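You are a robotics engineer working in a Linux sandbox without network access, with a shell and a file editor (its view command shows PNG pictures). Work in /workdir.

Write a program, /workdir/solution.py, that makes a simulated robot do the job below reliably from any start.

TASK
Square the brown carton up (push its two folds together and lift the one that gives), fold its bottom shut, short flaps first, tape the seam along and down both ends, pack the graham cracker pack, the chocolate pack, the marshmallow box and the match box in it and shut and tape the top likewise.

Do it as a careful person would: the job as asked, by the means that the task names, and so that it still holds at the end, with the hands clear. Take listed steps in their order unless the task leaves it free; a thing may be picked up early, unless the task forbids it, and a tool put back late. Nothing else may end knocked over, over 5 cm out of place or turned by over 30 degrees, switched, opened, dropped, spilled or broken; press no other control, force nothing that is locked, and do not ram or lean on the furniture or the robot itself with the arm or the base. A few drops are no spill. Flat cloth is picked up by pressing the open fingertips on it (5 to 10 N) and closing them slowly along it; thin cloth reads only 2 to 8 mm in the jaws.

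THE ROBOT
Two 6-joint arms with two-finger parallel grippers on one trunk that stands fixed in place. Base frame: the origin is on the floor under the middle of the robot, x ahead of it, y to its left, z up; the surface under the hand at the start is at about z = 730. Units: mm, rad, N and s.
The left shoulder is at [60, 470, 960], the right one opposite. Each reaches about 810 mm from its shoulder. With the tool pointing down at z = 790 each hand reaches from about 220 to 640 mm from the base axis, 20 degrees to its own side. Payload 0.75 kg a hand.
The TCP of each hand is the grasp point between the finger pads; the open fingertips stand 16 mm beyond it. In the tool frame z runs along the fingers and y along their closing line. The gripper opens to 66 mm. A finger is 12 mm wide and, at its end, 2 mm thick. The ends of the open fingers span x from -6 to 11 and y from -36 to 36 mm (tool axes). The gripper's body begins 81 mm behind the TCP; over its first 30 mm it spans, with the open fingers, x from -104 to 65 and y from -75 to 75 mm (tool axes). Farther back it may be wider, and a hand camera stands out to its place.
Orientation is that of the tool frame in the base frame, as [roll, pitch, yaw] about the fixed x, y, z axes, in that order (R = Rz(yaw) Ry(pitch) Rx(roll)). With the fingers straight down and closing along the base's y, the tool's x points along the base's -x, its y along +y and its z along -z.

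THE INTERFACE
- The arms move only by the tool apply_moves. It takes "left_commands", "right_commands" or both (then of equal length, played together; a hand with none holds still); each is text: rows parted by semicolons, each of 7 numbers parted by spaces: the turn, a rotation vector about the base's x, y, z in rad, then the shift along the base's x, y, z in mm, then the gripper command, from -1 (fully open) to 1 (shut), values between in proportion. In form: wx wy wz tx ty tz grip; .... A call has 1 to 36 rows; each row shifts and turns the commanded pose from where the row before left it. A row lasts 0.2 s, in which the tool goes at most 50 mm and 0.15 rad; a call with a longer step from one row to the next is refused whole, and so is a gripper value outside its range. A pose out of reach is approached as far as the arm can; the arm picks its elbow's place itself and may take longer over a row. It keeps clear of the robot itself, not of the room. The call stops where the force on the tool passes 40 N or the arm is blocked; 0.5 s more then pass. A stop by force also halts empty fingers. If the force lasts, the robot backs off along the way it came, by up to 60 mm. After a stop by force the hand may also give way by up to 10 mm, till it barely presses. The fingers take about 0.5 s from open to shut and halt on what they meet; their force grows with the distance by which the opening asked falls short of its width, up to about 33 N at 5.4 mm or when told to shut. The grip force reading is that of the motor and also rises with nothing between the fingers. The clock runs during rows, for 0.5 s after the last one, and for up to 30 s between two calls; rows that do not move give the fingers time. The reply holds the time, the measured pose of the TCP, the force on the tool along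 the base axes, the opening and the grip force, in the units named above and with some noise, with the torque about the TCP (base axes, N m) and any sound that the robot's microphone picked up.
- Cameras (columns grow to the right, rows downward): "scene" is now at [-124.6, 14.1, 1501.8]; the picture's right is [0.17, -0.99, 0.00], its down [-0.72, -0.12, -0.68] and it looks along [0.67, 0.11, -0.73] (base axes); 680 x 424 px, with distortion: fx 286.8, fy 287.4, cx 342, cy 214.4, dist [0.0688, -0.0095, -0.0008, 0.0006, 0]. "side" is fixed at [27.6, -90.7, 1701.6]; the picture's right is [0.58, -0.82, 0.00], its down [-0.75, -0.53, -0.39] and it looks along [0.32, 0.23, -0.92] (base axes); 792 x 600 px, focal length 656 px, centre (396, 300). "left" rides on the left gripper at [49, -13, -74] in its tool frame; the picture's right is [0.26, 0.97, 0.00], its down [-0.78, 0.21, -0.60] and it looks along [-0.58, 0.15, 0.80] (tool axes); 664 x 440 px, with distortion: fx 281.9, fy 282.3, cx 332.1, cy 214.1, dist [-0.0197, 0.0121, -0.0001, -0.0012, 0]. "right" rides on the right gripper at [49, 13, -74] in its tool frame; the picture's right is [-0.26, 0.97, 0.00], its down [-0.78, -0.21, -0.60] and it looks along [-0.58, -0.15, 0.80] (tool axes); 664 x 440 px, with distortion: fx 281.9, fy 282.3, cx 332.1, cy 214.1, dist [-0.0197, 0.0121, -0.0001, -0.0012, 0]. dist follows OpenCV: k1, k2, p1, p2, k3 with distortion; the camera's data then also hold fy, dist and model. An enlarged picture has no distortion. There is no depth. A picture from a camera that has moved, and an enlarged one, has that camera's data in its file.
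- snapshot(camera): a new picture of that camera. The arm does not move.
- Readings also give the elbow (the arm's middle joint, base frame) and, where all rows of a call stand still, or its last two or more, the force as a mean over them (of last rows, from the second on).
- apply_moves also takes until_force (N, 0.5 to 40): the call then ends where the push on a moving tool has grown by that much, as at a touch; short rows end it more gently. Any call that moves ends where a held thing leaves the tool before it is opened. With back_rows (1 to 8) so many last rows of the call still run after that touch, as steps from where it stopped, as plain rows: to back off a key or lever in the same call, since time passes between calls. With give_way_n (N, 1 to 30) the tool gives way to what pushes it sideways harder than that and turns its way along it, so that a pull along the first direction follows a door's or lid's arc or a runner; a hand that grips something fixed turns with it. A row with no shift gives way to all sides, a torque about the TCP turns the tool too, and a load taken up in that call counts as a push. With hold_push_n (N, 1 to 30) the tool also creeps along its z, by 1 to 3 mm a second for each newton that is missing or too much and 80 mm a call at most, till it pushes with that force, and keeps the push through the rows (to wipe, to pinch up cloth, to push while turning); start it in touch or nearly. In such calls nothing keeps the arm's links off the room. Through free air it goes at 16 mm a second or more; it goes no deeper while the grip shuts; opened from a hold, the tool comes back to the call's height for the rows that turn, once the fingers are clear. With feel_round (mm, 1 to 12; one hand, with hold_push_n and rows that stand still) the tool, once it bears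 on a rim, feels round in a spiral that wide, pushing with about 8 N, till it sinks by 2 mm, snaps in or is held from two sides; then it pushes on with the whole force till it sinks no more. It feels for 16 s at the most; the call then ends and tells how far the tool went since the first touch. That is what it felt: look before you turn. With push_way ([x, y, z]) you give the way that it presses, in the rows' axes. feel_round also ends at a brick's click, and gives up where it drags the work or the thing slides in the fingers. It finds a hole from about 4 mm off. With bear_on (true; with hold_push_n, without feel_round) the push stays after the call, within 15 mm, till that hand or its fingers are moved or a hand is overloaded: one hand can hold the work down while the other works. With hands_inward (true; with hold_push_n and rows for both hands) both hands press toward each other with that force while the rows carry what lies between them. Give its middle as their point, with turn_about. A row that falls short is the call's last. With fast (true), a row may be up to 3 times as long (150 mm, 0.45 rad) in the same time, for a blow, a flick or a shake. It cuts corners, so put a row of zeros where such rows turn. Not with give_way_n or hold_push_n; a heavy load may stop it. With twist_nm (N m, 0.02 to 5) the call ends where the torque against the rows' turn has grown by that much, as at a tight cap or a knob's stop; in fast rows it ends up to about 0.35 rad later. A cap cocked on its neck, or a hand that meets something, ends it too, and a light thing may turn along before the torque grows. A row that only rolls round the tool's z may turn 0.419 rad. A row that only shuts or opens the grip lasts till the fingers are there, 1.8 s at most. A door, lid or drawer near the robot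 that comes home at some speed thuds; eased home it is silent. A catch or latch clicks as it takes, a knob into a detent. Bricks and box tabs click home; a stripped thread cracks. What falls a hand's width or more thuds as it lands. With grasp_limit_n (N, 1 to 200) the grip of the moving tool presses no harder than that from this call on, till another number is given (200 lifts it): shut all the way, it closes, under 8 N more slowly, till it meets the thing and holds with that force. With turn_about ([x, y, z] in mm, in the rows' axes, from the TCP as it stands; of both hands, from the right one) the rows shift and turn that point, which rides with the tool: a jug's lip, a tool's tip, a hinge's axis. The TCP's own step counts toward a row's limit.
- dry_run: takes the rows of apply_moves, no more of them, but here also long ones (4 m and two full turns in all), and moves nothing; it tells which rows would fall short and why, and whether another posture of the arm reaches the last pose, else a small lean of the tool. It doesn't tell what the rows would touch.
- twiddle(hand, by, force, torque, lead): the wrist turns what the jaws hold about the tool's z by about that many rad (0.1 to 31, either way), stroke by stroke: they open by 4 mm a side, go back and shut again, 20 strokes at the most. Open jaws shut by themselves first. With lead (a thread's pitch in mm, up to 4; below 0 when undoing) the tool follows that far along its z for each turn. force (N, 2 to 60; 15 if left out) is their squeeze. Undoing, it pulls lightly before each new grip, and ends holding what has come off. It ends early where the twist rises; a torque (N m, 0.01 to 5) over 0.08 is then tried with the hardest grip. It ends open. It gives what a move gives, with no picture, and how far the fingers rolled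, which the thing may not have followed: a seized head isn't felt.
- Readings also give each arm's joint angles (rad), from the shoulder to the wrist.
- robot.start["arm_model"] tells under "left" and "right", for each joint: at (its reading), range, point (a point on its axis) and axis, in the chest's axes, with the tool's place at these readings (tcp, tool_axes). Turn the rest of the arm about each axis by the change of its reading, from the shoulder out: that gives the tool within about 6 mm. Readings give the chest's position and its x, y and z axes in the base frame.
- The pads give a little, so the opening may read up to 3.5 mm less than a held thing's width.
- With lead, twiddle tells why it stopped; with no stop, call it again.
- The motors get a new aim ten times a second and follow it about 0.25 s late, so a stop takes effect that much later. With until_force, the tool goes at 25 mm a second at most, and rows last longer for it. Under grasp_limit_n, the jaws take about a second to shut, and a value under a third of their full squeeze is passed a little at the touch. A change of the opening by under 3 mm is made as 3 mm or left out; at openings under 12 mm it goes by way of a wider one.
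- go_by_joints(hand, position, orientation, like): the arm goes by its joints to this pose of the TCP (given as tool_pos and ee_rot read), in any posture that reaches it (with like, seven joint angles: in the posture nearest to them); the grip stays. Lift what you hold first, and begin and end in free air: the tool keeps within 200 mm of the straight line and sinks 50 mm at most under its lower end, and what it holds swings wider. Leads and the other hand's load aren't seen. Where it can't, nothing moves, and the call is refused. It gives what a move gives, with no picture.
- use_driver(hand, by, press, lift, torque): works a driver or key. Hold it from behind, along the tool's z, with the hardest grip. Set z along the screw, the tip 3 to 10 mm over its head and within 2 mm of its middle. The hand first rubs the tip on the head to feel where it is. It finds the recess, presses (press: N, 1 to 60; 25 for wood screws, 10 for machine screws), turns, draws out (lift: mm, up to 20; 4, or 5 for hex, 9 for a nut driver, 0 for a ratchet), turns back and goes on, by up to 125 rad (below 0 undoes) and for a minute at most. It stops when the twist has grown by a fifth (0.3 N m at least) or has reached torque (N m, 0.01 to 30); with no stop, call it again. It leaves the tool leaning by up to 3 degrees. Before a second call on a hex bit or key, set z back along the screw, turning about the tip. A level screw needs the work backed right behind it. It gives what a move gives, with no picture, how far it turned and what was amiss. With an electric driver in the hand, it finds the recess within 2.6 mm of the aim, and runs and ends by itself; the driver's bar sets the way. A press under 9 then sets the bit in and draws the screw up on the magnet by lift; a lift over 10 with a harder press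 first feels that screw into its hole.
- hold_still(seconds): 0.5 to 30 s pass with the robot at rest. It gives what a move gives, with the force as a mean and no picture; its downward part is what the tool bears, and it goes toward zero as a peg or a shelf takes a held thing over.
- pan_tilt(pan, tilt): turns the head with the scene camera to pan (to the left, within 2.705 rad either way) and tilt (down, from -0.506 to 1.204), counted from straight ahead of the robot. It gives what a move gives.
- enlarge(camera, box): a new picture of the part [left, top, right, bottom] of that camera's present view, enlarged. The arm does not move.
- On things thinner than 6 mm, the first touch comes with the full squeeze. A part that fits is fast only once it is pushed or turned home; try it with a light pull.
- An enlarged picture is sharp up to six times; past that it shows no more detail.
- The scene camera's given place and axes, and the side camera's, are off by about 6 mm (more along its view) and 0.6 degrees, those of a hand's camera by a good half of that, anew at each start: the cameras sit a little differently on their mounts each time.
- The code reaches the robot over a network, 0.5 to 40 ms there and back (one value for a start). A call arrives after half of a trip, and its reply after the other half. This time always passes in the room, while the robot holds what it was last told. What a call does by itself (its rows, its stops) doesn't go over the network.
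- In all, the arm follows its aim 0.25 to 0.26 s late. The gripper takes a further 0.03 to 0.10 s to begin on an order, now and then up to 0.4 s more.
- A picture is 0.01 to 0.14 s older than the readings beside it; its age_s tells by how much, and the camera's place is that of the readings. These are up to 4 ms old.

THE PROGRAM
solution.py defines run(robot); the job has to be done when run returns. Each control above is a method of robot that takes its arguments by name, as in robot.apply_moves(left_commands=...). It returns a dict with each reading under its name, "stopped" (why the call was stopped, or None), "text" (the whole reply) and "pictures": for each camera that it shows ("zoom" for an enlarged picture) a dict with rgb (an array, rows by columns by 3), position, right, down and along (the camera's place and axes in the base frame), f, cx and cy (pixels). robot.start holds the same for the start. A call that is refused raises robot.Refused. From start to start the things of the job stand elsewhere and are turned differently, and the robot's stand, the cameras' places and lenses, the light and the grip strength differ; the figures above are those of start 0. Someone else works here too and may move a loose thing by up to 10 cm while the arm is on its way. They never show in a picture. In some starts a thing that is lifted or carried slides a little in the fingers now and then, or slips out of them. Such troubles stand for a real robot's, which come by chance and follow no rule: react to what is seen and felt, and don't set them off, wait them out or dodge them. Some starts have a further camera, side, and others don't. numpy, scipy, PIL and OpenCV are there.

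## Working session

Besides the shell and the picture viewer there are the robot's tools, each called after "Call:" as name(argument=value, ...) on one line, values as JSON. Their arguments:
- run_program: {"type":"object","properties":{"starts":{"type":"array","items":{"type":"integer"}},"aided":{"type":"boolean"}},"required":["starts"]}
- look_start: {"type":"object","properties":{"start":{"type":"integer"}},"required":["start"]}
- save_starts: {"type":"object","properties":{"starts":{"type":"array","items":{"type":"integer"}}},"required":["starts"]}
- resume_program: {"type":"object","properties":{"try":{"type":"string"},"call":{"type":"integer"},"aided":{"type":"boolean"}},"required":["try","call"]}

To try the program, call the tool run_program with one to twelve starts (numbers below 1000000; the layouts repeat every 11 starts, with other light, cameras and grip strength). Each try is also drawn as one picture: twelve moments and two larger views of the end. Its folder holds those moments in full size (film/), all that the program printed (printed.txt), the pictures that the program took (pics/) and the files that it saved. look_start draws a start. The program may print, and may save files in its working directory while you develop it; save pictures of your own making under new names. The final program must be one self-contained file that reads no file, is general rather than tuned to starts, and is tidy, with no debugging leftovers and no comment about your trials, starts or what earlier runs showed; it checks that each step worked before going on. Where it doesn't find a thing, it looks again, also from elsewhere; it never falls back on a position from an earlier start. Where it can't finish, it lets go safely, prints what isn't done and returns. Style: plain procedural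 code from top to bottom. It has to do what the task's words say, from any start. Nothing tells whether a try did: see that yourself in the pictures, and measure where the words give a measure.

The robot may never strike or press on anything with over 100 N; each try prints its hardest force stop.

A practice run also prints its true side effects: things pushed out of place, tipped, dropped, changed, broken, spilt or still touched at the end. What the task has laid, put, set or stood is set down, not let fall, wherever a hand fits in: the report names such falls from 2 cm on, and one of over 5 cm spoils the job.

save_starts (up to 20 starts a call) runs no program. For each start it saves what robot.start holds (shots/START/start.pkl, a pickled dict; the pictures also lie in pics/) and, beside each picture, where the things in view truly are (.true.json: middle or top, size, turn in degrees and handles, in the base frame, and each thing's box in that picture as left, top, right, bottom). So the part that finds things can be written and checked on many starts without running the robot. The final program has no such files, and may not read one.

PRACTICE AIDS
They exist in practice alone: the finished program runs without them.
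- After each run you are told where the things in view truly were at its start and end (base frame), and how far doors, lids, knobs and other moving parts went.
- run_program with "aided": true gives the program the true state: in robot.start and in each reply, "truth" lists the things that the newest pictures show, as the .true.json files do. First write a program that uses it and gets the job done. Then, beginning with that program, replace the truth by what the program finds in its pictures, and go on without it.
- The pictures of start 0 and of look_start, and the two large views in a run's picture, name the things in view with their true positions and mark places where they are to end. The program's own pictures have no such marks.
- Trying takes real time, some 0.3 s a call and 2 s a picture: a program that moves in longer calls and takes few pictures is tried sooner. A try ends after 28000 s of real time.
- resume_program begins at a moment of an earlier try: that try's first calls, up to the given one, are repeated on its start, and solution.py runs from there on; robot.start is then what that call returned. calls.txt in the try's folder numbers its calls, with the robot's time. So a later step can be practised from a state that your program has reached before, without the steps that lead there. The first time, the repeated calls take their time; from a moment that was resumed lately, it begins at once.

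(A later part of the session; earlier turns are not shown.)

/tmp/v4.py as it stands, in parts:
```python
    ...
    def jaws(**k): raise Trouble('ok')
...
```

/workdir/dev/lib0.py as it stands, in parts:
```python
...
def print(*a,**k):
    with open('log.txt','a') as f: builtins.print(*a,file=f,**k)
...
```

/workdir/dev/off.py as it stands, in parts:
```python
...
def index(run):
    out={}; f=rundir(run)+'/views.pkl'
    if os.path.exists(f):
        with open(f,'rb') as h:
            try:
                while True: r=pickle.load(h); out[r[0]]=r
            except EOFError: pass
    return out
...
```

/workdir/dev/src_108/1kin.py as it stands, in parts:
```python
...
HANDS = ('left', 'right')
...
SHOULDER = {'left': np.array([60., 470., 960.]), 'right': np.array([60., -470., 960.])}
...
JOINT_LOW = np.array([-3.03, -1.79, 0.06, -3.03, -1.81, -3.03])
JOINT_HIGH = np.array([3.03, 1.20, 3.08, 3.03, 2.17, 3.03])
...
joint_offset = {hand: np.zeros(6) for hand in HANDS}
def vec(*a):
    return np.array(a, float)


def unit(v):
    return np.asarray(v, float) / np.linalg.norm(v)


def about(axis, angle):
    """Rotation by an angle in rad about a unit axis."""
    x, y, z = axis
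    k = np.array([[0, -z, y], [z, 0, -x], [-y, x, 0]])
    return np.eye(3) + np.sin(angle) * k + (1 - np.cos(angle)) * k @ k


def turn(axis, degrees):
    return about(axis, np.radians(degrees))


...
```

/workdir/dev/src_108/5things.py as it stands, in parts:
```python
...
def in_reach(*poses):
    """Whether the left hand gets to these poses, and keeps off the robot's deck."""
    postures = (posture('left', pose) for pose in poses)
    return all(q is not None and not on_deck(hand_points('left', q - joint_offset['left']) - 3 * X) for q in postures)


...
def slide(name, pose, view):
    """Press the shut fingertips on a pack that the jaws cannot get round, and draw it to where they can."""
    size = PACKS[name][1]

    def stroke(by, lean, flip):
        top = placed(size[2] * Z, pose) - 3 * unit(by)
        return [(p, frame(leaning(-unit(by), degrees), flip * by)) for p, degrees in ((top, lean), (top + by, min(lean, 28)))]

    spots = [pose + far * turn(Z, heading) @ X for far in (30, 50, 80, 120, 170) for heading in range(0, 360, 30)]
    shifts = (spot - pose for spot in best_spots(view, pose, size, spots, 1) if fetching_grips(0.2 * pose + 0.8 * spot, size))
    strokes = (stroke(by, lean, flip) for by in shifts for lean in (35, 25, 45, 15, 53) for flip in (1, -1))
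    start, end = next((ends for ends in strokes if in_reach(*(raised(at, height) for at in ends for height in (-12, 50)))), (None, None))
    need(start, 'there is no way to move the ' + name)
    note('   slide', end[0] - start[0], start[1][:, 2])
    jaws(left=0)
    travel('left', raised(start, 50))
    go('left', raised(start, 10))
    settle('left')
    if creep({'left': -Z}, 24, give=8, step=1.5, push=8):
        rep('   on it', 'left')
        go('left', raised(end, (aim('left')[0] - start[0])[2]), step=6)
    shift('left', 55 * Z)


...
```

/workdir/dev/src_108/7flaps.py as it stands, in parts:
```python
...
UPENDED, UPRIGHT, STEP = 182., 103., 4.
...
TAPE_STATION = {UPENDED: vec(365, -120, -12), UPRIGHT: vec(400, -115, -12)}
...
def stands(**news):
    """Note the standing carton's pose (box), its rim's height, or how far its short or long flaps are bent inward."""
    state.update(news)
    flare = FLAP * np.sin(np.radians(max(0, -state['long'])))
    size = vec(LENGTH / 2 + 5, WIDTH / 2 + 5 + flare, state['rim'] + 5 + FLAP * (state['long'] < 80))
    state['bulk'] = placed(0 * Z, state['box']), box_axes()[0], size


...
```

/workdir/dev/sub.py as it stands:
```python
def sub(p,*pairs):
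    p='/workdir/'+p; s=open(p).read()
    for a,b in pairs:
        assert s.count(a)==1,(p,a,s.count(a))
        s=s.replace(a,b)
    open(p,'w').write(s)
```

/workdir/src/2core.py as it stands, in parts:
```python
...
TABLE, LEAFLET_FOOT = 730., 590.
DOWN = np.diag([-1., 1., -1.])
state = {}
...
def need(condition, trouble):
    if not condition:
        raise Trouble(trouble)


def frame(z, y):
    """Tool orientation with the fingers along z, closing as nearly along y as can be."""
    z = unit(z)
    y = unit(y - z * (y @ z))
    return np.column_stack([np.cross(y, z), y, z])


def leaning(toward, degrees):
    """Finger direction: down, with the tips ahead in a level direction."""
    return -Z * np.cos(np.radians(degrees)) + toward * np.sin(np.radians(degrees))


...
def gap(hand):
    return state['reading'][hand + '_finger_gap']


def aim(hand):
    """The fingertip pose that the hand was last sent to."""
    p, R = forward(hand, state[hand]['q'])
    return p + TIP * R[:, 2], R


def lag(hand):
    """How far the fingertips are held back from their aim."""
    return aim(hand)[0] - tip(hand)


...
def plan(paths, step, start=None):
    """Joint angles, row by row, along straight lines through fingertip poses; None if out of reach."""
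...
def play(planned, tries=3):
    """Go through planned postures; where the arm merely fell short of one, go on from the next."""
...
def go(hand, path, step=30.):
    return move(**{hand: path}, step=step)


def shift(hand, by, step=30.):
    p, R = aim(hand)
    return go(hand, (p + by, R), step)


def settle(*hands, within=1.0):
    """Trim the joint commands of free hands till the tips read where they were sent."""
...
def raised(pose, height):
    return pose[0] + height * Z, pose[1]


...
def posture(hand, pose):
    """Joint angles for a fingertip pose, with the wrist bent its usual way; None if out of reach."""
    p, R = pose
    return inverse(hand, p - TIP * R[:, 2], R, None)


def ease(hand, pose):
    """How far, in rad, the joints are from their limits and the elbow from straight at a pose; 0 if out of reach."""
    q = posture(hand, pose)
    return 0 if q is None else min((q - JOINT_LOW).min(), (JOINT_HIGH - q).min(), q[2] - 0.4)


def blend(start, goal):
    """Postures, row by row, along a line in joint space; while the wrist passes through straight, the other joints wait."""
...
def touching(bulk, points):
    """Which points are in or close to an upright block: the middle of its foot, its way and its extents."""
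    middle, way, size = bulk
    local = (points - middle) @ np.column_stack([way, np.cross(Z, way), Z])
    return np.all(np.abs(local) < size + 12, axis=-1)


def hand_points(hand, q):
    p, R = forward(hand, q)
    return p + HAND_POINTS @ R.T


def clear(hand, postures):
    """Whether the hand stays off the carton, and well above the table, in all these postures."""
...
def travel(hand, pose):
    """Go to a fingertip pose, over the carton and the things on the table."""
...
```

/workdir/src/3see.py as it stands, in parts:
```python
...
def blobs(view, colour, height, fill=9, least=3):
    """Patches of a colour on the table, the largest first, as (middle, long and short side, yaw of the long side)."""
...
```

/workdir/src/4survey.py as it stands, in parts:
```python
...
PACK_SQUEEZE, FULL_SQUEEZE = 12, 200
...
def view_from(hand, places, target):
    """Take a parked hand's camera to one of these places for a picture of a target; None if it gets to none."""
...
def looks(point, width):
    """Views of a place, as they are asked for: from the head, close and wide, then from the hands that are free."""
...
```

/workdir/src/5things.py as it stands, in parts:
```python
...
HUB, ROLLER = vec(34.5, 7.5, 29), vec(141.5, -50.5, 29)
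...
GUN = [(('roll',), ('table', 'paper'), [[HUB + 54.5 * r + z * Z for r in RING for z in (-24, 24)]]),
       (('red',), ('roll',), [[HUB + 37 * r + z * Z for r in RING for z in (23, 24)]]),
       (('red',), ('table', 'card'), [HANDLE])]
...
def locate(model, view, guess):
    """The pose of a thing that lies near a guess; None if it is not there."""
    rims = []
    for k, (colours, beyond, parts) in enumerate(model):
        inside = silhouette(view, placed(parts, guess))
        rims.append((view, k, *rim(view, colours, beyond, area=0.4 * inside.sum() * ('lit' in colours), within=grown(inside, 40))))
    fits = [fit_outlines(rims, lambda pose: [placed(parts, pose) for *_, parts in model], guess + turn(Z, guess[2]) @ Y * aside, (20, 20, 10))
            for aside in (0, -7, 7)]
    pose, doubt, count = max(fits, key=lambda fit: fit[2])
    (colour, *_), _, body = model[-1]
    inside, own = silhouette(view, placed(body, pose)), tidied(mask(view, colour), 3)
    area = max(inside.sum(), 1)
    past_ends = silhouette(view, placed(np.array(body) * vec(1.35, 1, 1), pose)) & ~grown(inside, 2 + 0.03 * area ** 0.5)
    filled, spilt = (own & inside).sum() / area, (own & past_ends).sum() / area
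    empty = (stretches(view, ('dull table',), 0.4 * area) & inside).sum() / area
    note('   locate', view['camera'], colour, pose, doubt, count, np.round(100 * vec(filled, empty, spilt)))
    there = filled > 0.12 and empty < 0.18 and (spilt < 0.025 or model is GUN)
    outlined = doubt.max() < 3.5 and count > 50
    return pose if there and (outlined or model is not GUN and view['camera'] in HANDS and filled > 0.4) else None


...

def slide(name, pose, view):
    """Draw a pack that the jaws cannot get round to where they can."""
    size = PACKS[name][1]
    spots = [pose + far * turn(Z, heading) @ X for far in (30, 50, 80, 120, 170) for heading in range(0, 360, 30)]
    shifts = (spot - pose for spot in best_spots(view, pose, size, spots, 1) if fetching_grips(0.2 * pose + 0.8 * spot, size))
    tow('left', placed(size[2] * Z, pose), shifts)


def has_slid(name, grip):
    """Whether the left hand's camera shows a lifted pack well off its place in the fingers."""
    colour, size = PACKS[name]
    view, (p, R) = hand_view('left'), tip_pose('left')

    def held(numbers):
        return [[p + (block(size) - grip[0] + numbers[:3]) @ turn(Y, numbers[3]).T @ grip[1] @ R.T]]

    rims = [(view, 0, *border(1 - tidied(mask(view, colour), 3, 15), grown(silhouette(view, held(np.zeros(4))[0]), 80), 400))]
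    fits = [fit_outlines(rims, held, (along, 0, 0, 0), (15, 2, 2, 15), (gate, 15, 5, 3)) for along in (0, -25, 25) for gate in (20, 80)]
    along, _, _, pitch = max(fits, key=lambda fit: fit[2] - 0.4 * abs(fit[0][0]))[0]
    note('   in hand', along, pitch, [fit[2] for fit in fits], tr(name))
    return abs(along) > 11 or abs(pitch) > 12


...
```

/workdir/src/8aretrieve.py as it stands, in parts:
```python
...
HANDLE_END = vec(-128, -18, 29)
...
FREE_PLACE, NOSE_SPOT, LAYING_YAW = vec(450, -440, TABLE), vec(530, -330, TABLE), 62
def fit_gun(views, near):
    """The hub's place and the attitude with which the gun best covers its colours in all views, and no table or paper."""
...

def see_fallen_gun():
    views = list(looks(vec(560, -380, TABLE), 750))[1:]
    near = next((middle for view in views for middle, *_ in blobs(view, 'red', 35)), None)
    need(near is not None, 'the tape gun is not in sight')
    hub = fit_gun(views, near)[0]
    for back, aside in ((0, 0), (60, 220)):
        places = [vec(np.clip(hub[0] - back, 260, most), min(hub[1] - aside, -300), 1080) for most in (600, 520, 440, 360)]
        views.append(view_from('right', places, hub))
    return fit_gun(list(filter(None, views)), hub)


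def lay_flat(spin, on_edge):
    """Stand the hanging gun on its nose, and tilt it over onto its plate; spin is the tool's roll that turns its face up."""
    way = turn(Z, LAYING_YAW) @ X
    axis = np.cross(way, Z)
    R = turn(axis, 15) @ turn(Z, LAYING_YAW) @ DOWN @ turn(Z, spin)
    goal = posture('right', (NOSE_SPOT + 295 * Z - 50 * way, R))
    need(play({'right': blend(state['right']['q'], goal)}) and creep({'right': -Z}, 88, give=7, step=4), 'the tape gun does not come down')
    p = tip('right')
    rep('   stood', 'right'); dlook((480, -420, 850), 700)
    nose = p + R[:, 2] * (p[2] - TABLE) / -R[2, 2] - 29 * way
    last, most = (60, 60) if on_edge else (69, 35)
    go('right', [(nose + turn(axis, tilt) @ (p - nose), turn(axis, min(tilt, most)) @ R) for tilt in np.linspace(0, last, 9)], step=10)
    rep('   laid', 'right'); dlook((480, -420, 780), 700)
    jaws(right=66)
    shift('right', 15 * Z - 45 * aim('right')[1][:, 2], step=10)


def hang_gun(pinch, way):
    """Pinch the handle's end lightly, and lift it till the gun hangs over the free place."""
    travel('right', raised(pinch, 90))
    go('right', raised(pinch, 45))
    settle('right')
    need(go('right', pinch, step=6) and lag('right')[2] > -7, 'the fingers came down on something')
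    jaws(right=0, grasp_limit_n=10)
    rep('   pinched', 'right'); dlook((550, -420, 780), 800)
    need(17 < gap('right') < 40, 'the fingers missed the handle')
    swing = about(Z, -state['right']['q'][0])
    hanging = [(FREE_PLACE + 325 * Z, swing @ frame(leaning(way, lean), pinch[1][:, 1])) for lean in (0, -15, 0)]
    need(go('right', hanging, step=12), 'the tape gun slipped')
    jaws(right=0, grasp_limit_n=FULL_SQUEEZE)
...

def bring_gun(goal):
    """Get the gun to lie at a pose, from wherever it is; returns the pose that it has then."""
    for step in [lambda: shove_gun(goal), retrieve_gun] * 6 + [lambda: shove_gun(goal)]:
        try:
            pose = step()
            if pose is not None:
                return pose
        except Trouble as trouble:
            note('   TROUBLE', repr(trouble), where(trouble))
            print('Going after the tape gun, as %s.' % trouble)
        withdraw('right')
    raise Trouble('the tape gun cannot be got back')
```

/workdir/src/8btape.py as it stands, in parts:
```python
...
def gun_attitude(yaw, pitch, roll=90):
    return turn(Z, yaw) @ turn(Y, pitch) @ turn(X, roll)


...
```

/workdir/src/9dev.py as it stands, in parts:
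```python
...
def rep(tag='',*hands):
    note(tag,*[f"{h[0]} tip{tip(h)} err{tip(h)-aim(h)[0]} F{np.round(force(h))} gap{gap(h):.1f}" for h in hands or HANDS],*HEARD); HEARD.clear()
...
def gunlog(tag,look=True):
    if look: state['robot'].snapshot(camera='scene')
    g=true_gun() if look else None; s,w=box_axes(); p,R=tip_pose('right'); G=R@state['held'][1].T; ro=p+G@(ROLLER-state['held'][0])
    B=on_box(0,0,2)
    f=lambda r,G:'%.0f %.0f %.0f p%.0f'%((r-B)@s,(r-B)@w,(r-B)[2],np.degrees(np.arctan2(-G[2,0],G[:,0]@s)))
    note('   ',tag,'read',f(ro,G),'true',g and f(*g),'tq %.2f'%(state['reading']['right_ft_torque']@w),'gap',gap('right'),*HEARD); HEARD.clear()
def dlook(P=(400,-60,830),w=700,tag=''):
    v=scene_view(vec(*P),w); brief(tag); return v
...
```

```bash
cd /workdir; python3 - <<'E'
import sys,re; sys.path.insert(0,'dev')
from sub import sub
s=open('src/5things.py').read(); old=open('dev/src_108/5things.py').read()
a=old[old.index('def slide'):old.index('def has_slid')].replace("in_reach(*(raised(at, height) for at in ends for height in (-12, 50))))","in_reach('left', [raised(at, height) for at in ends for height in (-12, 50)]))")
s=s[:s.index('def tow')]+a+s[s.index('def has_slid'):]
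open('src/5things.py','w').write(s)
sub('src/5things.py',("""    there = filled > 0.12 and empty < 0.18 and (spilt < 0.025 or model is GUN)
    outlined = doubt.max() < 3.5 and count > 50
    return pose if there and (outlined or model is not GUN and view['camera'] in HANDS and filled > 0.4) else None
""","""    if model is GUN:
        return pose if filled > 0.4 and count > 120 else None
    outlined = doubt.max() < 3.5 and count > 50 or view['camera'] in HANDS and filled > 0.4
    return pose if outlined and filled > 0.12 and empty < 0.18 and spilt < 0.025 else None
"""))
s=open('src/8aretrieve.py').read()
s=s[:s.index('def see_fallen_gun')]+'''def see_fallen_gun():
    views = list(looks(vec(560, -380, TABLE), 750))[1:]
    near = next((middle for view in views for middle, *_ in blobs(view, 'red', 35)), None)
    need(near is not None, 'the tape gun is not in sight')
    hub = fit_gun(views, near)[0]
    views += filter(None, [view_from('right', [vec(min(hub[0], x), y, 1080) for x in (600, 520, 440, 360)], hub) for y in (-320, -560)])
    return fit_gun(views, hub)


def level(way):
    return unit(way * vec(1, 1, 0))


def first_path(paths, *bulks):
    """The first of some paths that the right hand can follow, keeping off the carton and other bulks at its start."""
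    for path in paths:
        if (ease('right', path[0]) > 0.1 and in_reach('right', [raised(path[0], 90), path[0]], [state['bulk'], *bulks])
                and plan({'right': path}, 15, {'right': posture('right', raised(path[0], 90))})):
            return path
    return None


def reach_down(pose):
    travel('right', raised(pose, 90))
    go('right', raised(pose, 45))
    settle('right')
    need(go('right', pose, step=6) and lag('right')[2] > -7, 'the fingers came down on something')


def hanging_paths(hub, attitude, on_edge):
    """Paths from a pinch on the handle's end to where the gun hangs over the free place."""
    way, end = level(attitude[:, 0]), hub + attitude @ (HANDLE_END - HUB)
    end[2] = max(end[2] - 18, TABLE + 6)
    swing = about(Z, -np.arctan2(*(end - SHOULDER['right'])[1::-1]))
    for closing in [attitude[:, 2]] if on_edge else [attitude[:, 1], -attitude[:, 1]]:
        lifted = [(FREE_PLACE + 325 * Z, swing @ frame(leaning(way, lean), closing)) for lean in (0, -15, 0)]
        for lean in (0, 15, -15, 30, -30):
            yield [(end, frame(leaning(way, lean), closing))] + lifted


def raking_paths(hub, attitude, on_edge):
    """Paths for the open fingers to draw the gun by its roll toward the free place; on edge, it topples that way."""
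    toward, outward = level(FREE_PLACE - hub), level(hub - SHOULDER['right'])
    ways = [turn(Z, aside) @ toward for aside in sorted(range(-90, 91, 10), key=abs)]
    for way in [level(attitude[:, 2]) * np.sign(attitude[:, 2] @ toward)] if on_edge else ways:
        start, across = hub + (25 * Z - 95 * way if on_edge else -72 * way), np.cross(way, Z)
        x, y, _ = (HUB + (np.array([start + 34 * across, start - 34 * across]) - hub) @ attitude).T
        if on_edge or np.all((x < 60) & (np.abs(y + 20) > (24 if attitude[2, 2] > 0 else 42))):
            for lean, flip in ((lean, flip) for lean in (0, 15, 25, 35) for flip in (1, -1)):
                R, last = (frame(leaning(outward, degrees), flip * across) for degrees in (lean, lean / 2))
                yield [(start, R), (start + 170 * way, last), (start + 155 * way + 60 * Z, last)]


def lay_flat(spin, on_edge):
    """Stand the hanging gun on its nose, and tilt it over onto its plate; spin is the tool's roll that turns its face up."""
    way = turn(Z, LAYING_YAW) @ X
    axis = np.cross(way, Z)
    R = turn(axis, 15) @ turn(Z, LAYING_YAW) @ DOWN @ turn(Z, spin)
    end = NOSE_SPOT + 29 * way - 265 * R[:, 2]
    last, most = (62, 60) if on_edge else (69, 35)
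    arc = [(NOSE_SPOT + turn(axis, tilt) @ (end - NOSE_SPOT), turn(axis, min(tilt, most)) @ R) for tilt in np.linspace(0, last, 9)]
    need(play({'right': blend(state['right']['q'], posture('right', raised(arc[0], 45)))}) and go('right', arc, step=10), 'the tape gun does not come down')
    rep('   laid', 'right'); dlook((480, -420, 780), 700)
    jaws(right=66)
    shift('right', 15 * Z - 45 * aim('right')[1][:, 2], step=10)


def retrieve_gun():
    """Hang a fallen gun by its handle and lay it down the right way up, or else draw it nearer."""
    hub, attitude = see_fallen_gun()
    on_edge = abs(attitude[2, 2]) < 0.6
    path = first_path(hanging_paths(hub, attitude, on_edge), (hub, level(attitude[:, 0]), vec(45, 45, 55 if on_edge else 26)))
    if path:
        note('   pinch', path[0][0], 'tool', path[0][1][:, 2] * 100)
        reach_down(path[0])
        jaws(right=0, grasp_limit_n=10)
        need(17 < gap('right') < 40, 'the fingers missed the handle')
        need(go('right', path[1:], step=12), 'the tape gun slipped')
        jaws(right=0, grasp_limit_n=FULL_SQUEEZE)
        rep('   hangs', 'right')
        lay_flat(90 if on_edge else 180 * (attitude[2, 2] * attitude[:, 0] @ frame(-Z, path[0][1][:, 1])[:, 0] > 0), on_edge)
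    else:
        path = first_path(raking_paths(hub, attitude, on_edge))
        need(path, 'the tape gun lies out of reach')
        note('   rake', path[0][0], path[1][0] - path[0][0], 'tool', path[0][1][:, 2] * 100)
        reach_down(path[0])
        dlook((550, -420, 780), 800)
        go('right', path[1:], step=10)


'''+s[s.index('def bring_gun'):]
open('src/8aretrieve.py','w').write(s)
E
cat > /tmp/k5.py <<'E'
exec(open('/workdir/dev/off.py').read())
import re
real=note
def note(*a): pass
stands(box=TAPE_STATION[UPENDED]+vec(10,0,0),rim=UPENDED,short=90,long=90)
seen=set()
for f in sorted(glob.glob('runs/109_*/log.txt')+glob.glob('runs/110_*/log.txt')):
    for m in re.finditer(r'   fit \[.*?\] \[(.*?)\]',open(f).read()):
        b=np.array(m[1].split(),float); key=tuple(np.round(b[:2]/30))+(round(b[3]%360/25),round(b[5]/90))
        if key in seen: continue
        seen.add(key); hub,att=b[:3],gun_attitude(*b[3:]); e=abs(att[2,2])<.6
        p=first_path(hanging_paths(hub,att,e),(hub,level(att[:,0]),vec(45,45,55 if e else 26)))
        r=None if p else first_path(raking_paths(hub,att,e))
        print(np.round(b[:2]),round(b[3]%360),round(b[4]),round(b[5]),'hang' if p else ('rake',r[1][0][:2]-r[0][0][:2],round(np.degrees(np.arccos(-r[0][1][2,2])))) if r else 'NONE')
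way = turn(Z, LAYING_YAW) @ X; axis = np.cross(way, Z)
for spin,edge in ((0,0),(180,0),(90,1)):
    R = turn(axis, 15) @ turn(Z, LAYING_YAW) @ DOWN @ turn(Z, spin)
    end = NOSE_SPOT + 29 * way - 265 * R[:, 2]; last, most = (62, 60) if edge else (69, 35)
    arc = [(NOSE_SPOT + turn(axis, tilt) @ (end - NOSE_SPOT), turn(axis, min(tilt, most)) @ R) for tilt in np.linspace(0, last, 9)]
    path=arc+[(arc[-1][0]+15*Z-45*arc[-1][1][:,2],arc[-1][1])]
    Q=np.array(plan({'right':path},10,{'right':posture('right',raised(arc[0],45))})['right'])
    print(spin,arc[0][0],arc[-1][0],'margin %.2f'%min((Q-JOINT_LOW).min(),(JOINT_HIGH-Q).min()),'low %.0f'%(min(hand_points('right',q)[:,2].min() for q in Q)-TABLE))
E
python3 -W ignore /tmp/k5.py
```

```text
[ 534. -485.] 151 1 182 hang
[ 633. -283.] 202 -20 -89 ('rake', array([  64.3, -157.4]), 15)
[ 648. -274.] 201 -23 -91 ('rake', array([  61. , -158.7]), 25)
[ 663. -275.] 185 -22 -91 ('rake', array([  14.5, -169.4]), 25)
[ 679. -277.] 183 -24 -89 ('rake', array([  10. , -169.7]), 35)
[ 616. -312.] 165 -21 -89 ('rake', array([ -43.9, -164.2]), 15)
[ 602. -323.] 163 -24 -90 ('rake', array([ -48.4, -163. ]), 15)
[ 582. -345.] 170 -24 -94 ('rake', array([ -34.3, -166.5]), 15)
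[ 581. -341.] 166 -23 -89 ('rake', array([ -41.1, -165. ]), 15)
[ 627. -249.] 206 -6 -90 ('rake', array([  75.3, -152.4]), 15)
[ 645. -248.] 227 -24 -90 ('rake', array([-123.6,  116.8]), 25)
[ 652. -241.] 231 -23 -92 ('rake', array([-131.3,  108. ]), 35)
[ 550. -395.] 184 -2 178 ('rake', array([-121.7, -118.7]), 0)
[ 527. -405.] 184 0 180 hang
[ 536. -481.] 193 -2 177 ('rake', array([ -98.5, -138.6]), 0)
[ 546. -498.] 188 0 181 hang
[ 514. -408.] 203 -2 178 hang
[ 541. -389.] 160 -4 181 hang
[ 515. -318.] 84 0 -1 hang
[ 580. -339.] 137 -25 -91 ('rake', array([-116.4, -123.9]), 15)
[ 574. -348.] 140 -24 -93 ('rake', array([-112.3, -127.6]), 15)
[ 566. -339.] 138 -24 -89 ('rake', array([-113.8, -126.3]), 15)
[ 533. -369.] 140 3 177 hang
[ 538. -119.] 243 0 -2 ('rake', array([-154.4,  -71.2]), 25)
[ 557. -158.] 254 0 -1 ('rake', array([-131.5, -107.7]), 25)
[ 554. -154.] 254 0 -5 ('rake', array([-130.1, -109.5]), 25)
[ 570. -206.] 259 0 -4 ('rake', array([-102.5, -135.7]), 15)
[ 601. -349.] 176 -23 -89 ('rake', array([ -10.8, -169.7]), 15)
[ 574. -405.] 180 -3 180 ('rake', array([-137.8,  -99.5]), 0)
[ 556. -408.] 179 0 178 ('rake', array([-135.9, -102.1]), 0)
[ 551. -430.] 195 -3 178 ('rake', array([ -95.3, -140.8]), 0)
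[ 555. -428.] 194 -3 179 ('rake', array([ -93.2, -142.2]), 0)
[ 629. -282.] 222 22 -91 ('rake', array([-115.7,  124.5]), 25)
[ 606. -296.] 248 59 -89 hang
[ 602. -298.] 228 48 -90 hang
[ 503. -344.] 347 -23 -93 hang
[ 525. -337.] 338 -18 -91 ('rake', array([ -65.7, -156.8]), 0)
[ 524. -337.] 336 -22 -90 ('rake', array([ -69. , -155.4]), 0)
0 [ 511.4 -365.   986. ] [ 411.2 -553.5  784.8] margin 0.47 low 55
180 [ 511.4 -365.   986. ] [ 411.2 -553.5  784.8] margin 0.65 low 50
90 [ 511.4 -365.   986. ] [ 415.2 -546.   815.2] margin 0.47 low 40
```

```bash
cd /workdir; python3 - <<'E'
import sys,re; sys.path.insert(0,'dev')
from sub import sub
sub('src/8aretrieve.py',("""        if on_edge or np.all((x < 60) & (np.abs(y + 20) > (24 if attitude[2, 2] > 0 else 42))):
""","""        beside_handle = np.all((x < 60) & (np.abs(y + 20) > (24 if attitude[2, 2] > 0 else 42)))
        if on_edge or beside_handle and not touching(state['bulk'], hub + np.outer([90, 150, 210], way)).any():
"""))
E
python3 -W ignore /tmp/k5.py | grep -E "NONE|^\[ 5[357].*2[45]. 0"; cat src/7flaps.py | sed -n '1,75p;150,198p'; cat dev/build.py
```

```text
[ 538. -119.] 243 0 -2 NONE
[ 557. -158.] 254 0 -1 NONE
[ 554. -154.] 254 0 -5 NONE
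[ 570. -206.] 259 0 -4 ('rake', array([-102.5, -135.7]), 15)


# ---------------------------------------------------------------- folding the flaps

# Height of the upper long flaps' creases above the table; the short flaps' lie a little lower.
UPENDED, UPRIGHT, STEP = 182., 103., 4.
# Poses of the standing carton: its middle, and the yaw of its seam.
FLAP_STATION = vec(372, -45, -45)
TAPE_STATION = {UPENDED: vec(365, -120, -12), UPRIGHT: vec(400, -115, -12)}


def standing(rim_height, short, long):
    """The standing carton, with its upper flaps bent inward by these angles."""
    parts = [block(vec(LENGTH + 2 * BOARD, WIDTH + 2 * BOARD, rim_height - 6))]
    for yaw, angle in ((0, short), (180, short), (-90, long), (90, long)):
        reach, half, crease = (WIDTH / 2, LENGTH / 2 - 2, rim_height - 2) if yaw % 180 else (LENGTH / 2, WIDTH / 2 - 3, rim_height - 6)
        end = (-reach + FLAP * np.sin(np.radians(angle)), crease + FLAP * np.cos(np.radians(angle)))
        parts.append(np.array(slab((-reach, crease), end, half)) @ turn(Z, yaw).T)
    return parts


def stands(**news):
    """Note the standing carton's pose (box), its rim's height, or how far its short or long flaps are bent inward."""
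    state.update(news)
    flare = FLAP * np.sin(np.radians(max(0, -state['long'])))
    size = vec(LENGTH / 2 + 5, WIDTH / 2 + 5 + flare, state['rim'] + 5 + FLAP * (state['long'] < 80))
    state['bulk'] = placed(0 * Z, state['box']), box_axes()[0], size


def fit_carton(view, shapes, yaws=(0,)):
    """Which of these shapes the carton has in a view, and its pose; None if none of them fits."""
    for beyond in (('table', 'paper'), ('table', 'shade', 'paper')):
        rims = [(view, 0, *rim(view, ('card',), beyond, most=500))]
        fits = [(*fit_outlines(rims, lambda pose: [placed(parts, pose)], state['box'] + yaw * Z, (20, 20, 8), (gate, 25, 10, 5, 3)), k)
                for k, parts in enumerate(shapes) for yaw in yaws for gate in (30, 110)]
        pose, doubt, count, shape = max(fits, key=lambda fit: fit[2])
        empty = share(view, placed(shapes[shape], pose), 'table')
        note('   box', view['camera'], pose, doubt, [fit[2] for fit in fits], len(rims[0][2]), round(100 * empty), 'true', true_box())
        if count > 60 and empty < 0.1 and doubt.max() < 4:
            return shape, pose
    return None


def see_carton(shapes, height):
    """Look for the carton, first as it last stood, then turned any way."""
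    for view in looks(placed(height * Z, state['box']), 680):
        found = fit_carton(view, shapes)
        if not found or np.abs(found[1] - state['box']).max() > 15:
            found = fit_carton(view, shapes, range(-60, 91, 30))
        if found:
            return found
    raise Trouble('the carton is not in sight')


def box_parts():
    return standing(state['rim'], state['short'], state['long'])


def find_box():
    """Look where the carton stands now."""
    stands(box=see_carton([box_parts()], state['rim'] - 20)[1])


def expect_box():
    """With the hands at the ready, see that nobody has moved the carton meanwhile."""
    found = fit_carton(scene_view(on_box(0, 0, -20), 680), [box_parts()])
    need(not found or np.abs(found[1] - state['box']).max() < 15, 'the carton has been moved')


def on_box(x, y, z):
    """A point given along the seam, to its left and above the rim."""
    return placed(vec(x, y, state['rim'] + z), state['box'])


def box_axes():
    return on_box(along, aside, 6.5 + height), pushing(turn(Z, -skew) @ box_axes()[0], lean)


def fold_long():
    """Fold both long flaps, and leave the left hand holding them down."""
    seam, side = box_axes()
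    attitude = {'left': pushing(0.3 * seam - side, 48), 'right': pushing(side - 0.2 * seam, 48)}

    def at(angle, off=-6, radius=62):
        return {hand: on_flap(on_box(15, 81.5 * SIDE[hand], 0), -SIDE[hand] * side, angle, radius, off, attitude[hand]) for hand in HANDS}

    first = state['long'] - 20
    jaws(0, 0)
    for hand in HANDS:
        travel(hand, raised(at(first, 5, 105)[hand], 40))
    expect_box()
    move(**together([at(first, 5, 105), at(first, 5)]), step=15)
    settle(*HANDS)
    for angle in np.linspace(first, 30, 7)[1:]:
        move(**at(angle), step=8)
        if any(np.linalg.norm(lag(hand)) > 18 for hand in HANDS):
            rep('   jam')
            move(**at(first, 5), step=8)
            raise Trouble('the long flaps jam')
    rep('   30')
    move(**together([at(angle) for angle in (45, 60, 75, 90)]), step=8)
    rep('   90')
    state['robot'].hold_still(seconds=10)
    stands(long=52)
    go('left', [at(angle, 0)['left'] for angle in (80, 60, 40)], step=15)
    state['left']['gap'] = 66
    go('left', holding_down(-45, 75, 25))
    go('left', [holding_down(-45, height, aside) for height, aside in ((45, 14), (22, 6), (0, 0), (-20, 0))], step=8)
    p, R = aim('right')
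    go('right', [(p + 25 * Z, R), (p + 70 * Z - 70 * side, R)], step=15)
    stands(long=90, tacked=False)
    park('right')
    rep('   held', 'left'); dlook(on_box(0, 0, 0), 500, 'held')


def fold_flaps():
    station = TAPE_STATION[state['rim']]
    if state['long'] <= 0:
        bring_box(FLAP_STATION)
        fold_short()
        bring_box(np.r_[np.clip(state['edge'] + 100, station[0], 400), station[1:]])
    else:
        find_box()
    fold_long()
#!/usr/bin/env python3
# build.py [-r RUN CHECKPOINT] [-x extra.py] [-k] step step ...
import sys,glob,pickle,base64,zlib,py_compile,os
os.chdir('/workdir'); a=sys.argv[1:]; res='None'; extra=''; bye=True
while a and a[0][0]=='-':
    if a[0]=='-r':
        run=glob.glob(f'runs/{a[1]}*')[0]; b=open(f'{run}/cp_{a[2]}.pkl','rb').read(); res=repr(base64.b64encode(zlib.compress(b)).decode()); print('resume',run[5:],'call',pickle.loads(b)[0]); a=a[3:]
    elif a[0]=='-x': extra+=open(a[1]).read(); a=a[2:]
    elif a[0]=='-k': bye=False; a=a[1:]
if len(a)==1 and ':' in a[0]:
    allsteps=open('dev/steps.txt').read().split(); i,j=a[0].split(':'); a=allsteps[allsteps.index(i) if i else 0:allsteps.index(j)+1 if j else None]
open('solution.py','w').write(''.join(open(f).read() for f in sorted(glob.glob('src/*.py')))+extra+f'\nSTEPS={a!r}\nBYE={bye}\nRESUME={res}\n')
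py_compile.compile('solution.py',doraise=True)
```

```bash
cd /workdir; python3 - <<'E'
import sys,re; sys.path.insert(0,'dev')
from sub import sub
sub('src/8aretrieve.py',("""        beside_handle = np.all((x < 60) & (np.abs(y + 20) > (24 if attitude[2, 2] > 0 else 42)))
        if on_edge or beside_handle and not touching(state['bulk'], hub + np.outer([90, 150, 210], way)).any():
""","""        if on_edge or np.all((x < 60) & (np.abs(y + 20) > (24 if attitude[2, 2] > 0 else 42))):
"""))
E
cat > dev/x_slip.py <<'E'

# harness: let the gun go once per seam, somewhere on its way
SLIP={}
_play=play; _tape_seam=tape_seam
def play(planned,tries=3):
    names=[f.name for f in traceback.extract_stack()]
    if SLIP and list(planned)==['right'] and SLIP['in'] in names and len(planned['right'])>=SLIP['least'] and 15<gap('right')<30 and 'take' not in names:
        if SLIP['skip']>0: SLIP['skip']-=1
        else:
            pl=planned['right']; a,b=SLIP['part']; n=max(1,int(len(pl)*(a+(b-a)*SLIP['u']))); what=SLIP['in']; SLIP.clear()
            _play({'right':pl[:n]}); note('SLIP in',what,'row',n,'of',len(pl)); gunlog('slip',False)
            jaws(right=66); state['robot'].hold_still(seconds=1.0); state['halted']='slip'
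            return False
    return _play(planned,tries)
def tape_seam():
    rng=np.random.default_rng(int(abs(joint_offset['left'][3])*1e7)+CALLS[0])
    kinds=[('lift_gun',20,0,(0.15,0.65)),('lift_gun',20,0,(0.65,1)),('lift_gun',20,0,(0.65,1)),('sight_gun',3,0,(0,1)),('sight_gun',3,1,(0,1)),('lay_gun',20,0,(0.1,0.5)),('lay_gun',20,0,(0.1,0.8))]
    k=kinds[rng.integers(len(kinds))]
    SLIP.update({'in':k[0],'least':k[1],'skip':k[2],'part':k[3],'u':rng.uniform()})
    _tape_seam()
E
cat dev/steps.txt; python3 -W ignore dev/mock.py 8 2>&1 | tail -3; python3 dev/build.py -x dev/x_slip.py :
```

```text
survey make_room insist(square) insist(stand_up) insist(fold_flaps) tape_seam turn_over pack insist(*[fold_flaps]) tape_seam(*[]) tidy_up
8 ok 98 moves 249.6 s
   tight:
```

Call:
run_program(starts=[0,1,2,3,4,5,6,7,8,9,10], aided=true)

```text
start 0: the program ran to its end; ended at 1799 s after 1085 calls; force stops 0; side effects: none; picture: runs/111_start0/film.png
truly, at the start (base frame, mm): brown carton middle [384.0, -29.0, 732.0], turned -94.0 degrees; graham cracker pack middle [295.0, 337.0, 750.0], turned -72.0 degrees; brown carton inside top [340.0, -26.0, 813.0], turned -94.0 degrees; chocolate pack middle [383.0, 172.0, 743.0], turned -79.0 degrees; marshmallow box middle [476.0, 308.0, 751.0], turned -150.0 degrees; match box middle [539.0, 140.0, 743.0], turned 140.0 degrees; brown carton back wall middle [373.0, -188.0, 741.0], turned to 178.0 degrees (shut 90.0, open 0.0); brown carton back top flap middle [464.0, -195.0, 741.0], turned to 0.0 degrees (shut 90.0, open 0.0); brown carton left wall middle [386.0, 6.0, 738.0], turned to 2.0 degrees (shut 90.0, open 0.0); brown carton front top flap middle [475.0, -35.0, 732.0], turned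 to 0.0 degrees (shut 90.0, open 0.0); brown carton left top flap middle [474.0, 0.0, 738.0], turned to 0.0 degrees (shut 90.0, open 0.0); brown carton back bottom flap middle [282.0, -182.0, 741.0], turned to 0.0 degrees (shut 90.0, open 0.0); brown carton front bottom flap middle [293.0, -23.0, 732.0], turned to 0.0 degrees (shut 90.0, open 0.0); brown carton left bottom flap middle [299.0, 12.0, 738.0], turned to 0.0 degrees (shut 90.0, open 0.0); leaflet middle [728.0, -8.0, 863.0], turned -90.0 degrees; red tape gun middle [476.0, -451.0, 759.0], turned 14.0 degrees
truly, at the end (base frame, mm): brown carton middle [398.0, -24.0, 782.0], turned -5.0 degrees; graham cracker pack middle [394.0, -117.0, 753.0], turned -97.0 degrees; brown carton inside top [390.0, -105.0, 738.0], turned -5.0 degrees; chocolate pack middle [325.0, -97.0, 750.0], turned -98.0 degrees; marshmallow box middle [394.0, -110.0, 794.0], turned 82.0 degrees; match box middle [466.0, -119.0, 750.0], turned 85.0 degrees
truly, parts that move: brown carton back wall turns from 90 (shut) to 0 (open) degrees: 178 at the start, 45 to 178 on the way, 90.2 at the end; brown carton back top flap turns from 90 (shut) to 0 (open) degrees: 0 at the start, -93.2 to 90.3 on the way, 90.3 at the end; brown carton left wall turns from 90 (shut) to 0 (open) degrees: 2 at the start, 2 to 135 on the way, 89.8 at the end; brown carton front top flap turns from 90 (shut) to 0 (open) degrees: 0 at the start, -90 to 90.3 on the way, 90.3 at the end; brown carton left top flap turns from 90 (shut) to 0 (open) degrees: 0 at the start, 0 to 143 on the way, 90 at the end; brown carton back bottom flap turns from 90 (shut) to 0 (open) degrees: 0 at the start, -14.7 to 90.3 on the way, 90 at the end; brown carton front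 bottom flap turns from 90 (shut) to 0 (open) degrees: 0 at the start, 0 to 90.3 on the way, 90 at the end; brown carton left bottom flap turns from 90 (shut) to 0 (open) degrees: 0 at the start, 0 to 144 on the way, 89.7 at the end
Taping again, as the tape gun slipped.
Going after the tape gun, as the tape gun is not in sight.
Going after the tape gun, as the tape gun is not in sight.
Going after the tape gun, as the tape gun lies out of reach.
Going after the tape gun, as the tape gun is not in sight.
Going after the tape gun, as the tape gun lies out of reach.
Going after the tape gun, as the tape gun is not in sight.
Going after the tape gun, as the tape gun lies out of reach.
Going after the tape gun, as the tape gun is not in sight.
Going after the tape gun, as the tape gun lies out of reach.
Going after the tape gun, as the tape gun is not in sight.
Going after the tape gun, as the tape gun lies out of reach.
Going after the tape gun, as the tape gun is not in sight.
Going after the tape gun, as the tape gun lies out of reach.
Going after the tape gun, as the tape gun is not in sight.

start 1: the program ran to its end; ended at 1859 s after 1156 calls; force stops 1, the hardest at 44 N; side effects: campfire box back top is still touched; campfire box front top is still touched; picture: runs/111_start1/film.png
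truly, at the start (base frame, mm): brown carton middle [377.0, 23.0, 732.0], turned -57.0 degrees; graham cracker pack middle [358.0, 307.0, 750.0], turned 100.0 degrees; brown carton inside top [339.0, -1.0, 813.0], turned -57.0 degrees; chocolate pack middle [549.0, 248.0, 743.0], turned -86.0 degrees; marshmallow box middle [448.0, 300.0, 751.0], turned -83.0 degrees; match box middle [658.0, 205.0, 743.0], turned 140.0 degrees; brown carton left bottom flap middle [284.0, 5.0, 738.0], turned to 0.0 degrees (shut 90.0, open 0.0); brown carton front bottom flap middle [300.0, -26.0, 732.0], turned to 0.0 degrees (shut 90.0, open 0.0); brown carton left wall middle [358.0, 53.0, 738.0], turned to 2.0 degrees (shut 90.0, open 0.0); brown carton back bottom flap middle [387.0, -161.0, 741.0], turned to 0.0 degrees (shut 90.0, open 0.0); brown carton back wall middle [463.0, -111.0, 741.0], turned to 178.0 degrees (shut 90.0, open 0.0); brown carton left top flap middle [431.0, 100.0, 738.0], turned to 0.0 degrees (shut 90.0, open 0.0); brown carton front top flap middle [453.0, 73.0, 732.0], turned to 0.0 degrees (shut 90.0, open 0.0); brown carton back top flap middle [540.0, -62.0, 741.0], turned to 0.0 degrees (shut 90.0, open 0.0); red tape gun middle [410.0, -370.0, 759.0], turned 13.0 degrees
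truly, at the end (base frame, mm): brown carton middle [418.0, -62.0, 782.0], turned -35.0 degrees; graham cracker pack middle [370.0, -132.0, 753.0], turned 55.0 degrees; brown carton inside top [370.0, -129.0, 738.0], turned -35.0 degrees; chocolate pack middle [319.0, -86.0, 750.0], turned -123.0 degrees; marshmallow box middle [370.0, -131.0, 794.0], turned -124.0 degrees; match box middle [433.0, -166.0, 750.0], turned 56.0 degrees; brown carton left top flap middle [309.0, -85.0, 829.0], turned to 89.7 degrees (shut 90.0, open 0.0); brown carton back top flap middle [348.0, -163.0, 834.0], turned to 88.8 degrees (shut 90.0, open 0.0); brown carton front top flap middle [394.0, -95.0, 833.0], turned to 90.0 degrees (shut 90.0, open 0.0); brown carton left wall middle [275.0, -62.0, 782.0], turned to 89.4 degrees (shut 90.0, open 0.0); brown carton back wall middle [324.0, -196.0, 782.0], turned to 90.5 degrees (shut 90.0, open 0.0); brown carton right top flap middle [433.0, -173.0, 829.0], turned to 89.7 degrees (shut 90.0, open 0.0); brown carton left bottom flap middle [309.0, -85.0, 735.0], turned to 89.7 degrees (shut 90.0, open 0.0); brown carton back bottom flap middle [348.0, -163.0, 732.0], turned to 90.0 degrees (shut 90.0, open 0.0); brown carton front bottom flap middle [394.0, -95.0, 732.0], turned to 90.0 degrees (shut 90.0, open 0.0); brown carton right wall middle [466.0, -197.0, 782.0], turned to 89.4 degrees (shut 90.0, open 0.0)
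truly, parts that move: brown carton left bottom flap turns from 90 (shut) to 0 (open) degrees: 0 at the start, 0 to 143.5 on the way, 89.7 at the end; brown carton front bottom flap turns from 90 (shut) to 0 (open) degrees: 0 at the start, 0 to 90.3 on the way, 90 at the end; brown carton left wall turns from 90 (shut) to 0 (open) degrees: 2 at the start, 2 to 135 on the way, 89.4 at the end; brown carton back bottom flap turns from 90 (shut) to 0 (open) degrees: 0 at the start, -13.6 to 90.3 on the way, 90 at the end; brown carton back wall turns from 90 (shut) to 0 (open) degrees: 178 at the start, 45 to 178 on the way, 90.5 at the end; brown carton left top flap turns from 90 (shut) to 0 (open) degrees: 0 at the start, 0 to 142.9 on the way, 89.7 at the end; brown carton front top flap turns from 90 (shut) to 0 (open) degrees: 0 at the start, -90.8 to 90.8 on the way, 90 at the end; brown carton back top flap turns from 90 (shut) to 0 (open) degrees: 0 at the start, -95.5 to 90.3 on the way, 88.8 at the end
Taping again, as the tape gun is not in the hand as it should be.
Going after the tape gun, as the tape gun is not in sight.
Trying again, as a thing is not where it was.
Taping again, as the tape gun slipped.
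Going after the tape gun, as a pose is out of reach.
Going after the tape gun, as the fingers came down on something.
Going after the tape gun, as a pose is out of reach.
Going after the tape gun, as the fingers came down on something.
Going after the tape gun, as a pose is out of reach.
Going after the tape gun, as the fingers came down on something.
Going after the tape gun, as a pose is out of reach.
Going after the tape gun, as the fingers came down on something.
Going after the tape gun, as a pose is out of reach.
Going after the tape gun, as the fingers came down on something.
Going after the tape gun, as a pose is out of reach.
Going after the tape gun, as the right hand was stopped on its way.

start 2: the program ran to its end; ended at 2025 s after 1289 calls; force stops 0; side effects: none; picture: runs/111_start2/film.png
truly, at the start (base frame, mm): brown carton middle [439.0, -80.0, 732.0], turned -119.0 degrees; graham cracker pack middle [489.0, 311.0, 750.0], turned 13.0 degrees; brown carton inside top [400.0, -59.0, 813.0], turned -119.0 degrees; chocolate pack middle [403.0, 165.0, 743.0], turned -96.0 degrees; marshmallow box middle [642.0, 262.0, 751.0], turned 76.0 degrees; match box middle [525.0, 90.0, 743.0], turned -6.0 degrees; brown carton back bottom flap middle [283.0, -177.0, 741.0], turned to 0.0 degrees (shut 90.0, open 0.0); brown carton left bottom flap middle [379.0, -7.0, 738.0], turned to 0.0 degrees (shut 90.0, open 0.0); brown carton right bottom flap middle [269.0, -210.0, 735.0], turned to -0.0 degrees (shut 90.0, open 0.0); brown carton front bottom flap middle [359.0, -36.0, 732.0], turned to 0.0 degrees (shut 90.0, open 0.0); brown carton back wall middle [363.0, -221.0, 741.0], turned to 178.0 degrees (shut 90.0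, open 0.0); brown carton left wall middle [456.0, -49.0, 738.0], turned to 2.0 degrees (shut 90.0, open 0.0); brown carton back top flap middle [443.0, -264.0, 741.0], turned to 0.0 degrees (shut 90.0, open 0.0); brown carton front top flap middle [519.0, -124.0, 732.0], turned to 0.0 degrees (shut 90.0, open 0.0); brown carton left top flap middle [533.0, -91.0, 738.0], turned to 0.0 degrees (shut 90.0, open 0.0)
truly, at the end (base frame, mm): brown carton middle [414.0, -42.0, 782.0], turned -11.0 degrees; graham cracker pack middle [402.0, -116.0, 753.0], turned -100.0 degrees; brown carton inside top [399.0, -122.0, 738.0], turned -11.0 degrees; chocolate pack middle [330.0, -109.0, 750.0], turned -102.0 degrees; marshmallow box middle [399.0, -117.0, 794.0], turned -101.0 degrees; match box middle [469.0, -130.0, 750.0], turned -99.0 degrees; red tape gun middle [462.0, -404.0, 759.0], turned 15.0 degrees; brown carton back wall middle [382.0, -202.0, 782.0], turned to 89.4 degrees (shut 90.0, open 0.0); brown carton back top flap middle [389.0, -162.0, 833.0], turned to 90.3 degrees (shut 90.0, open 0.0)
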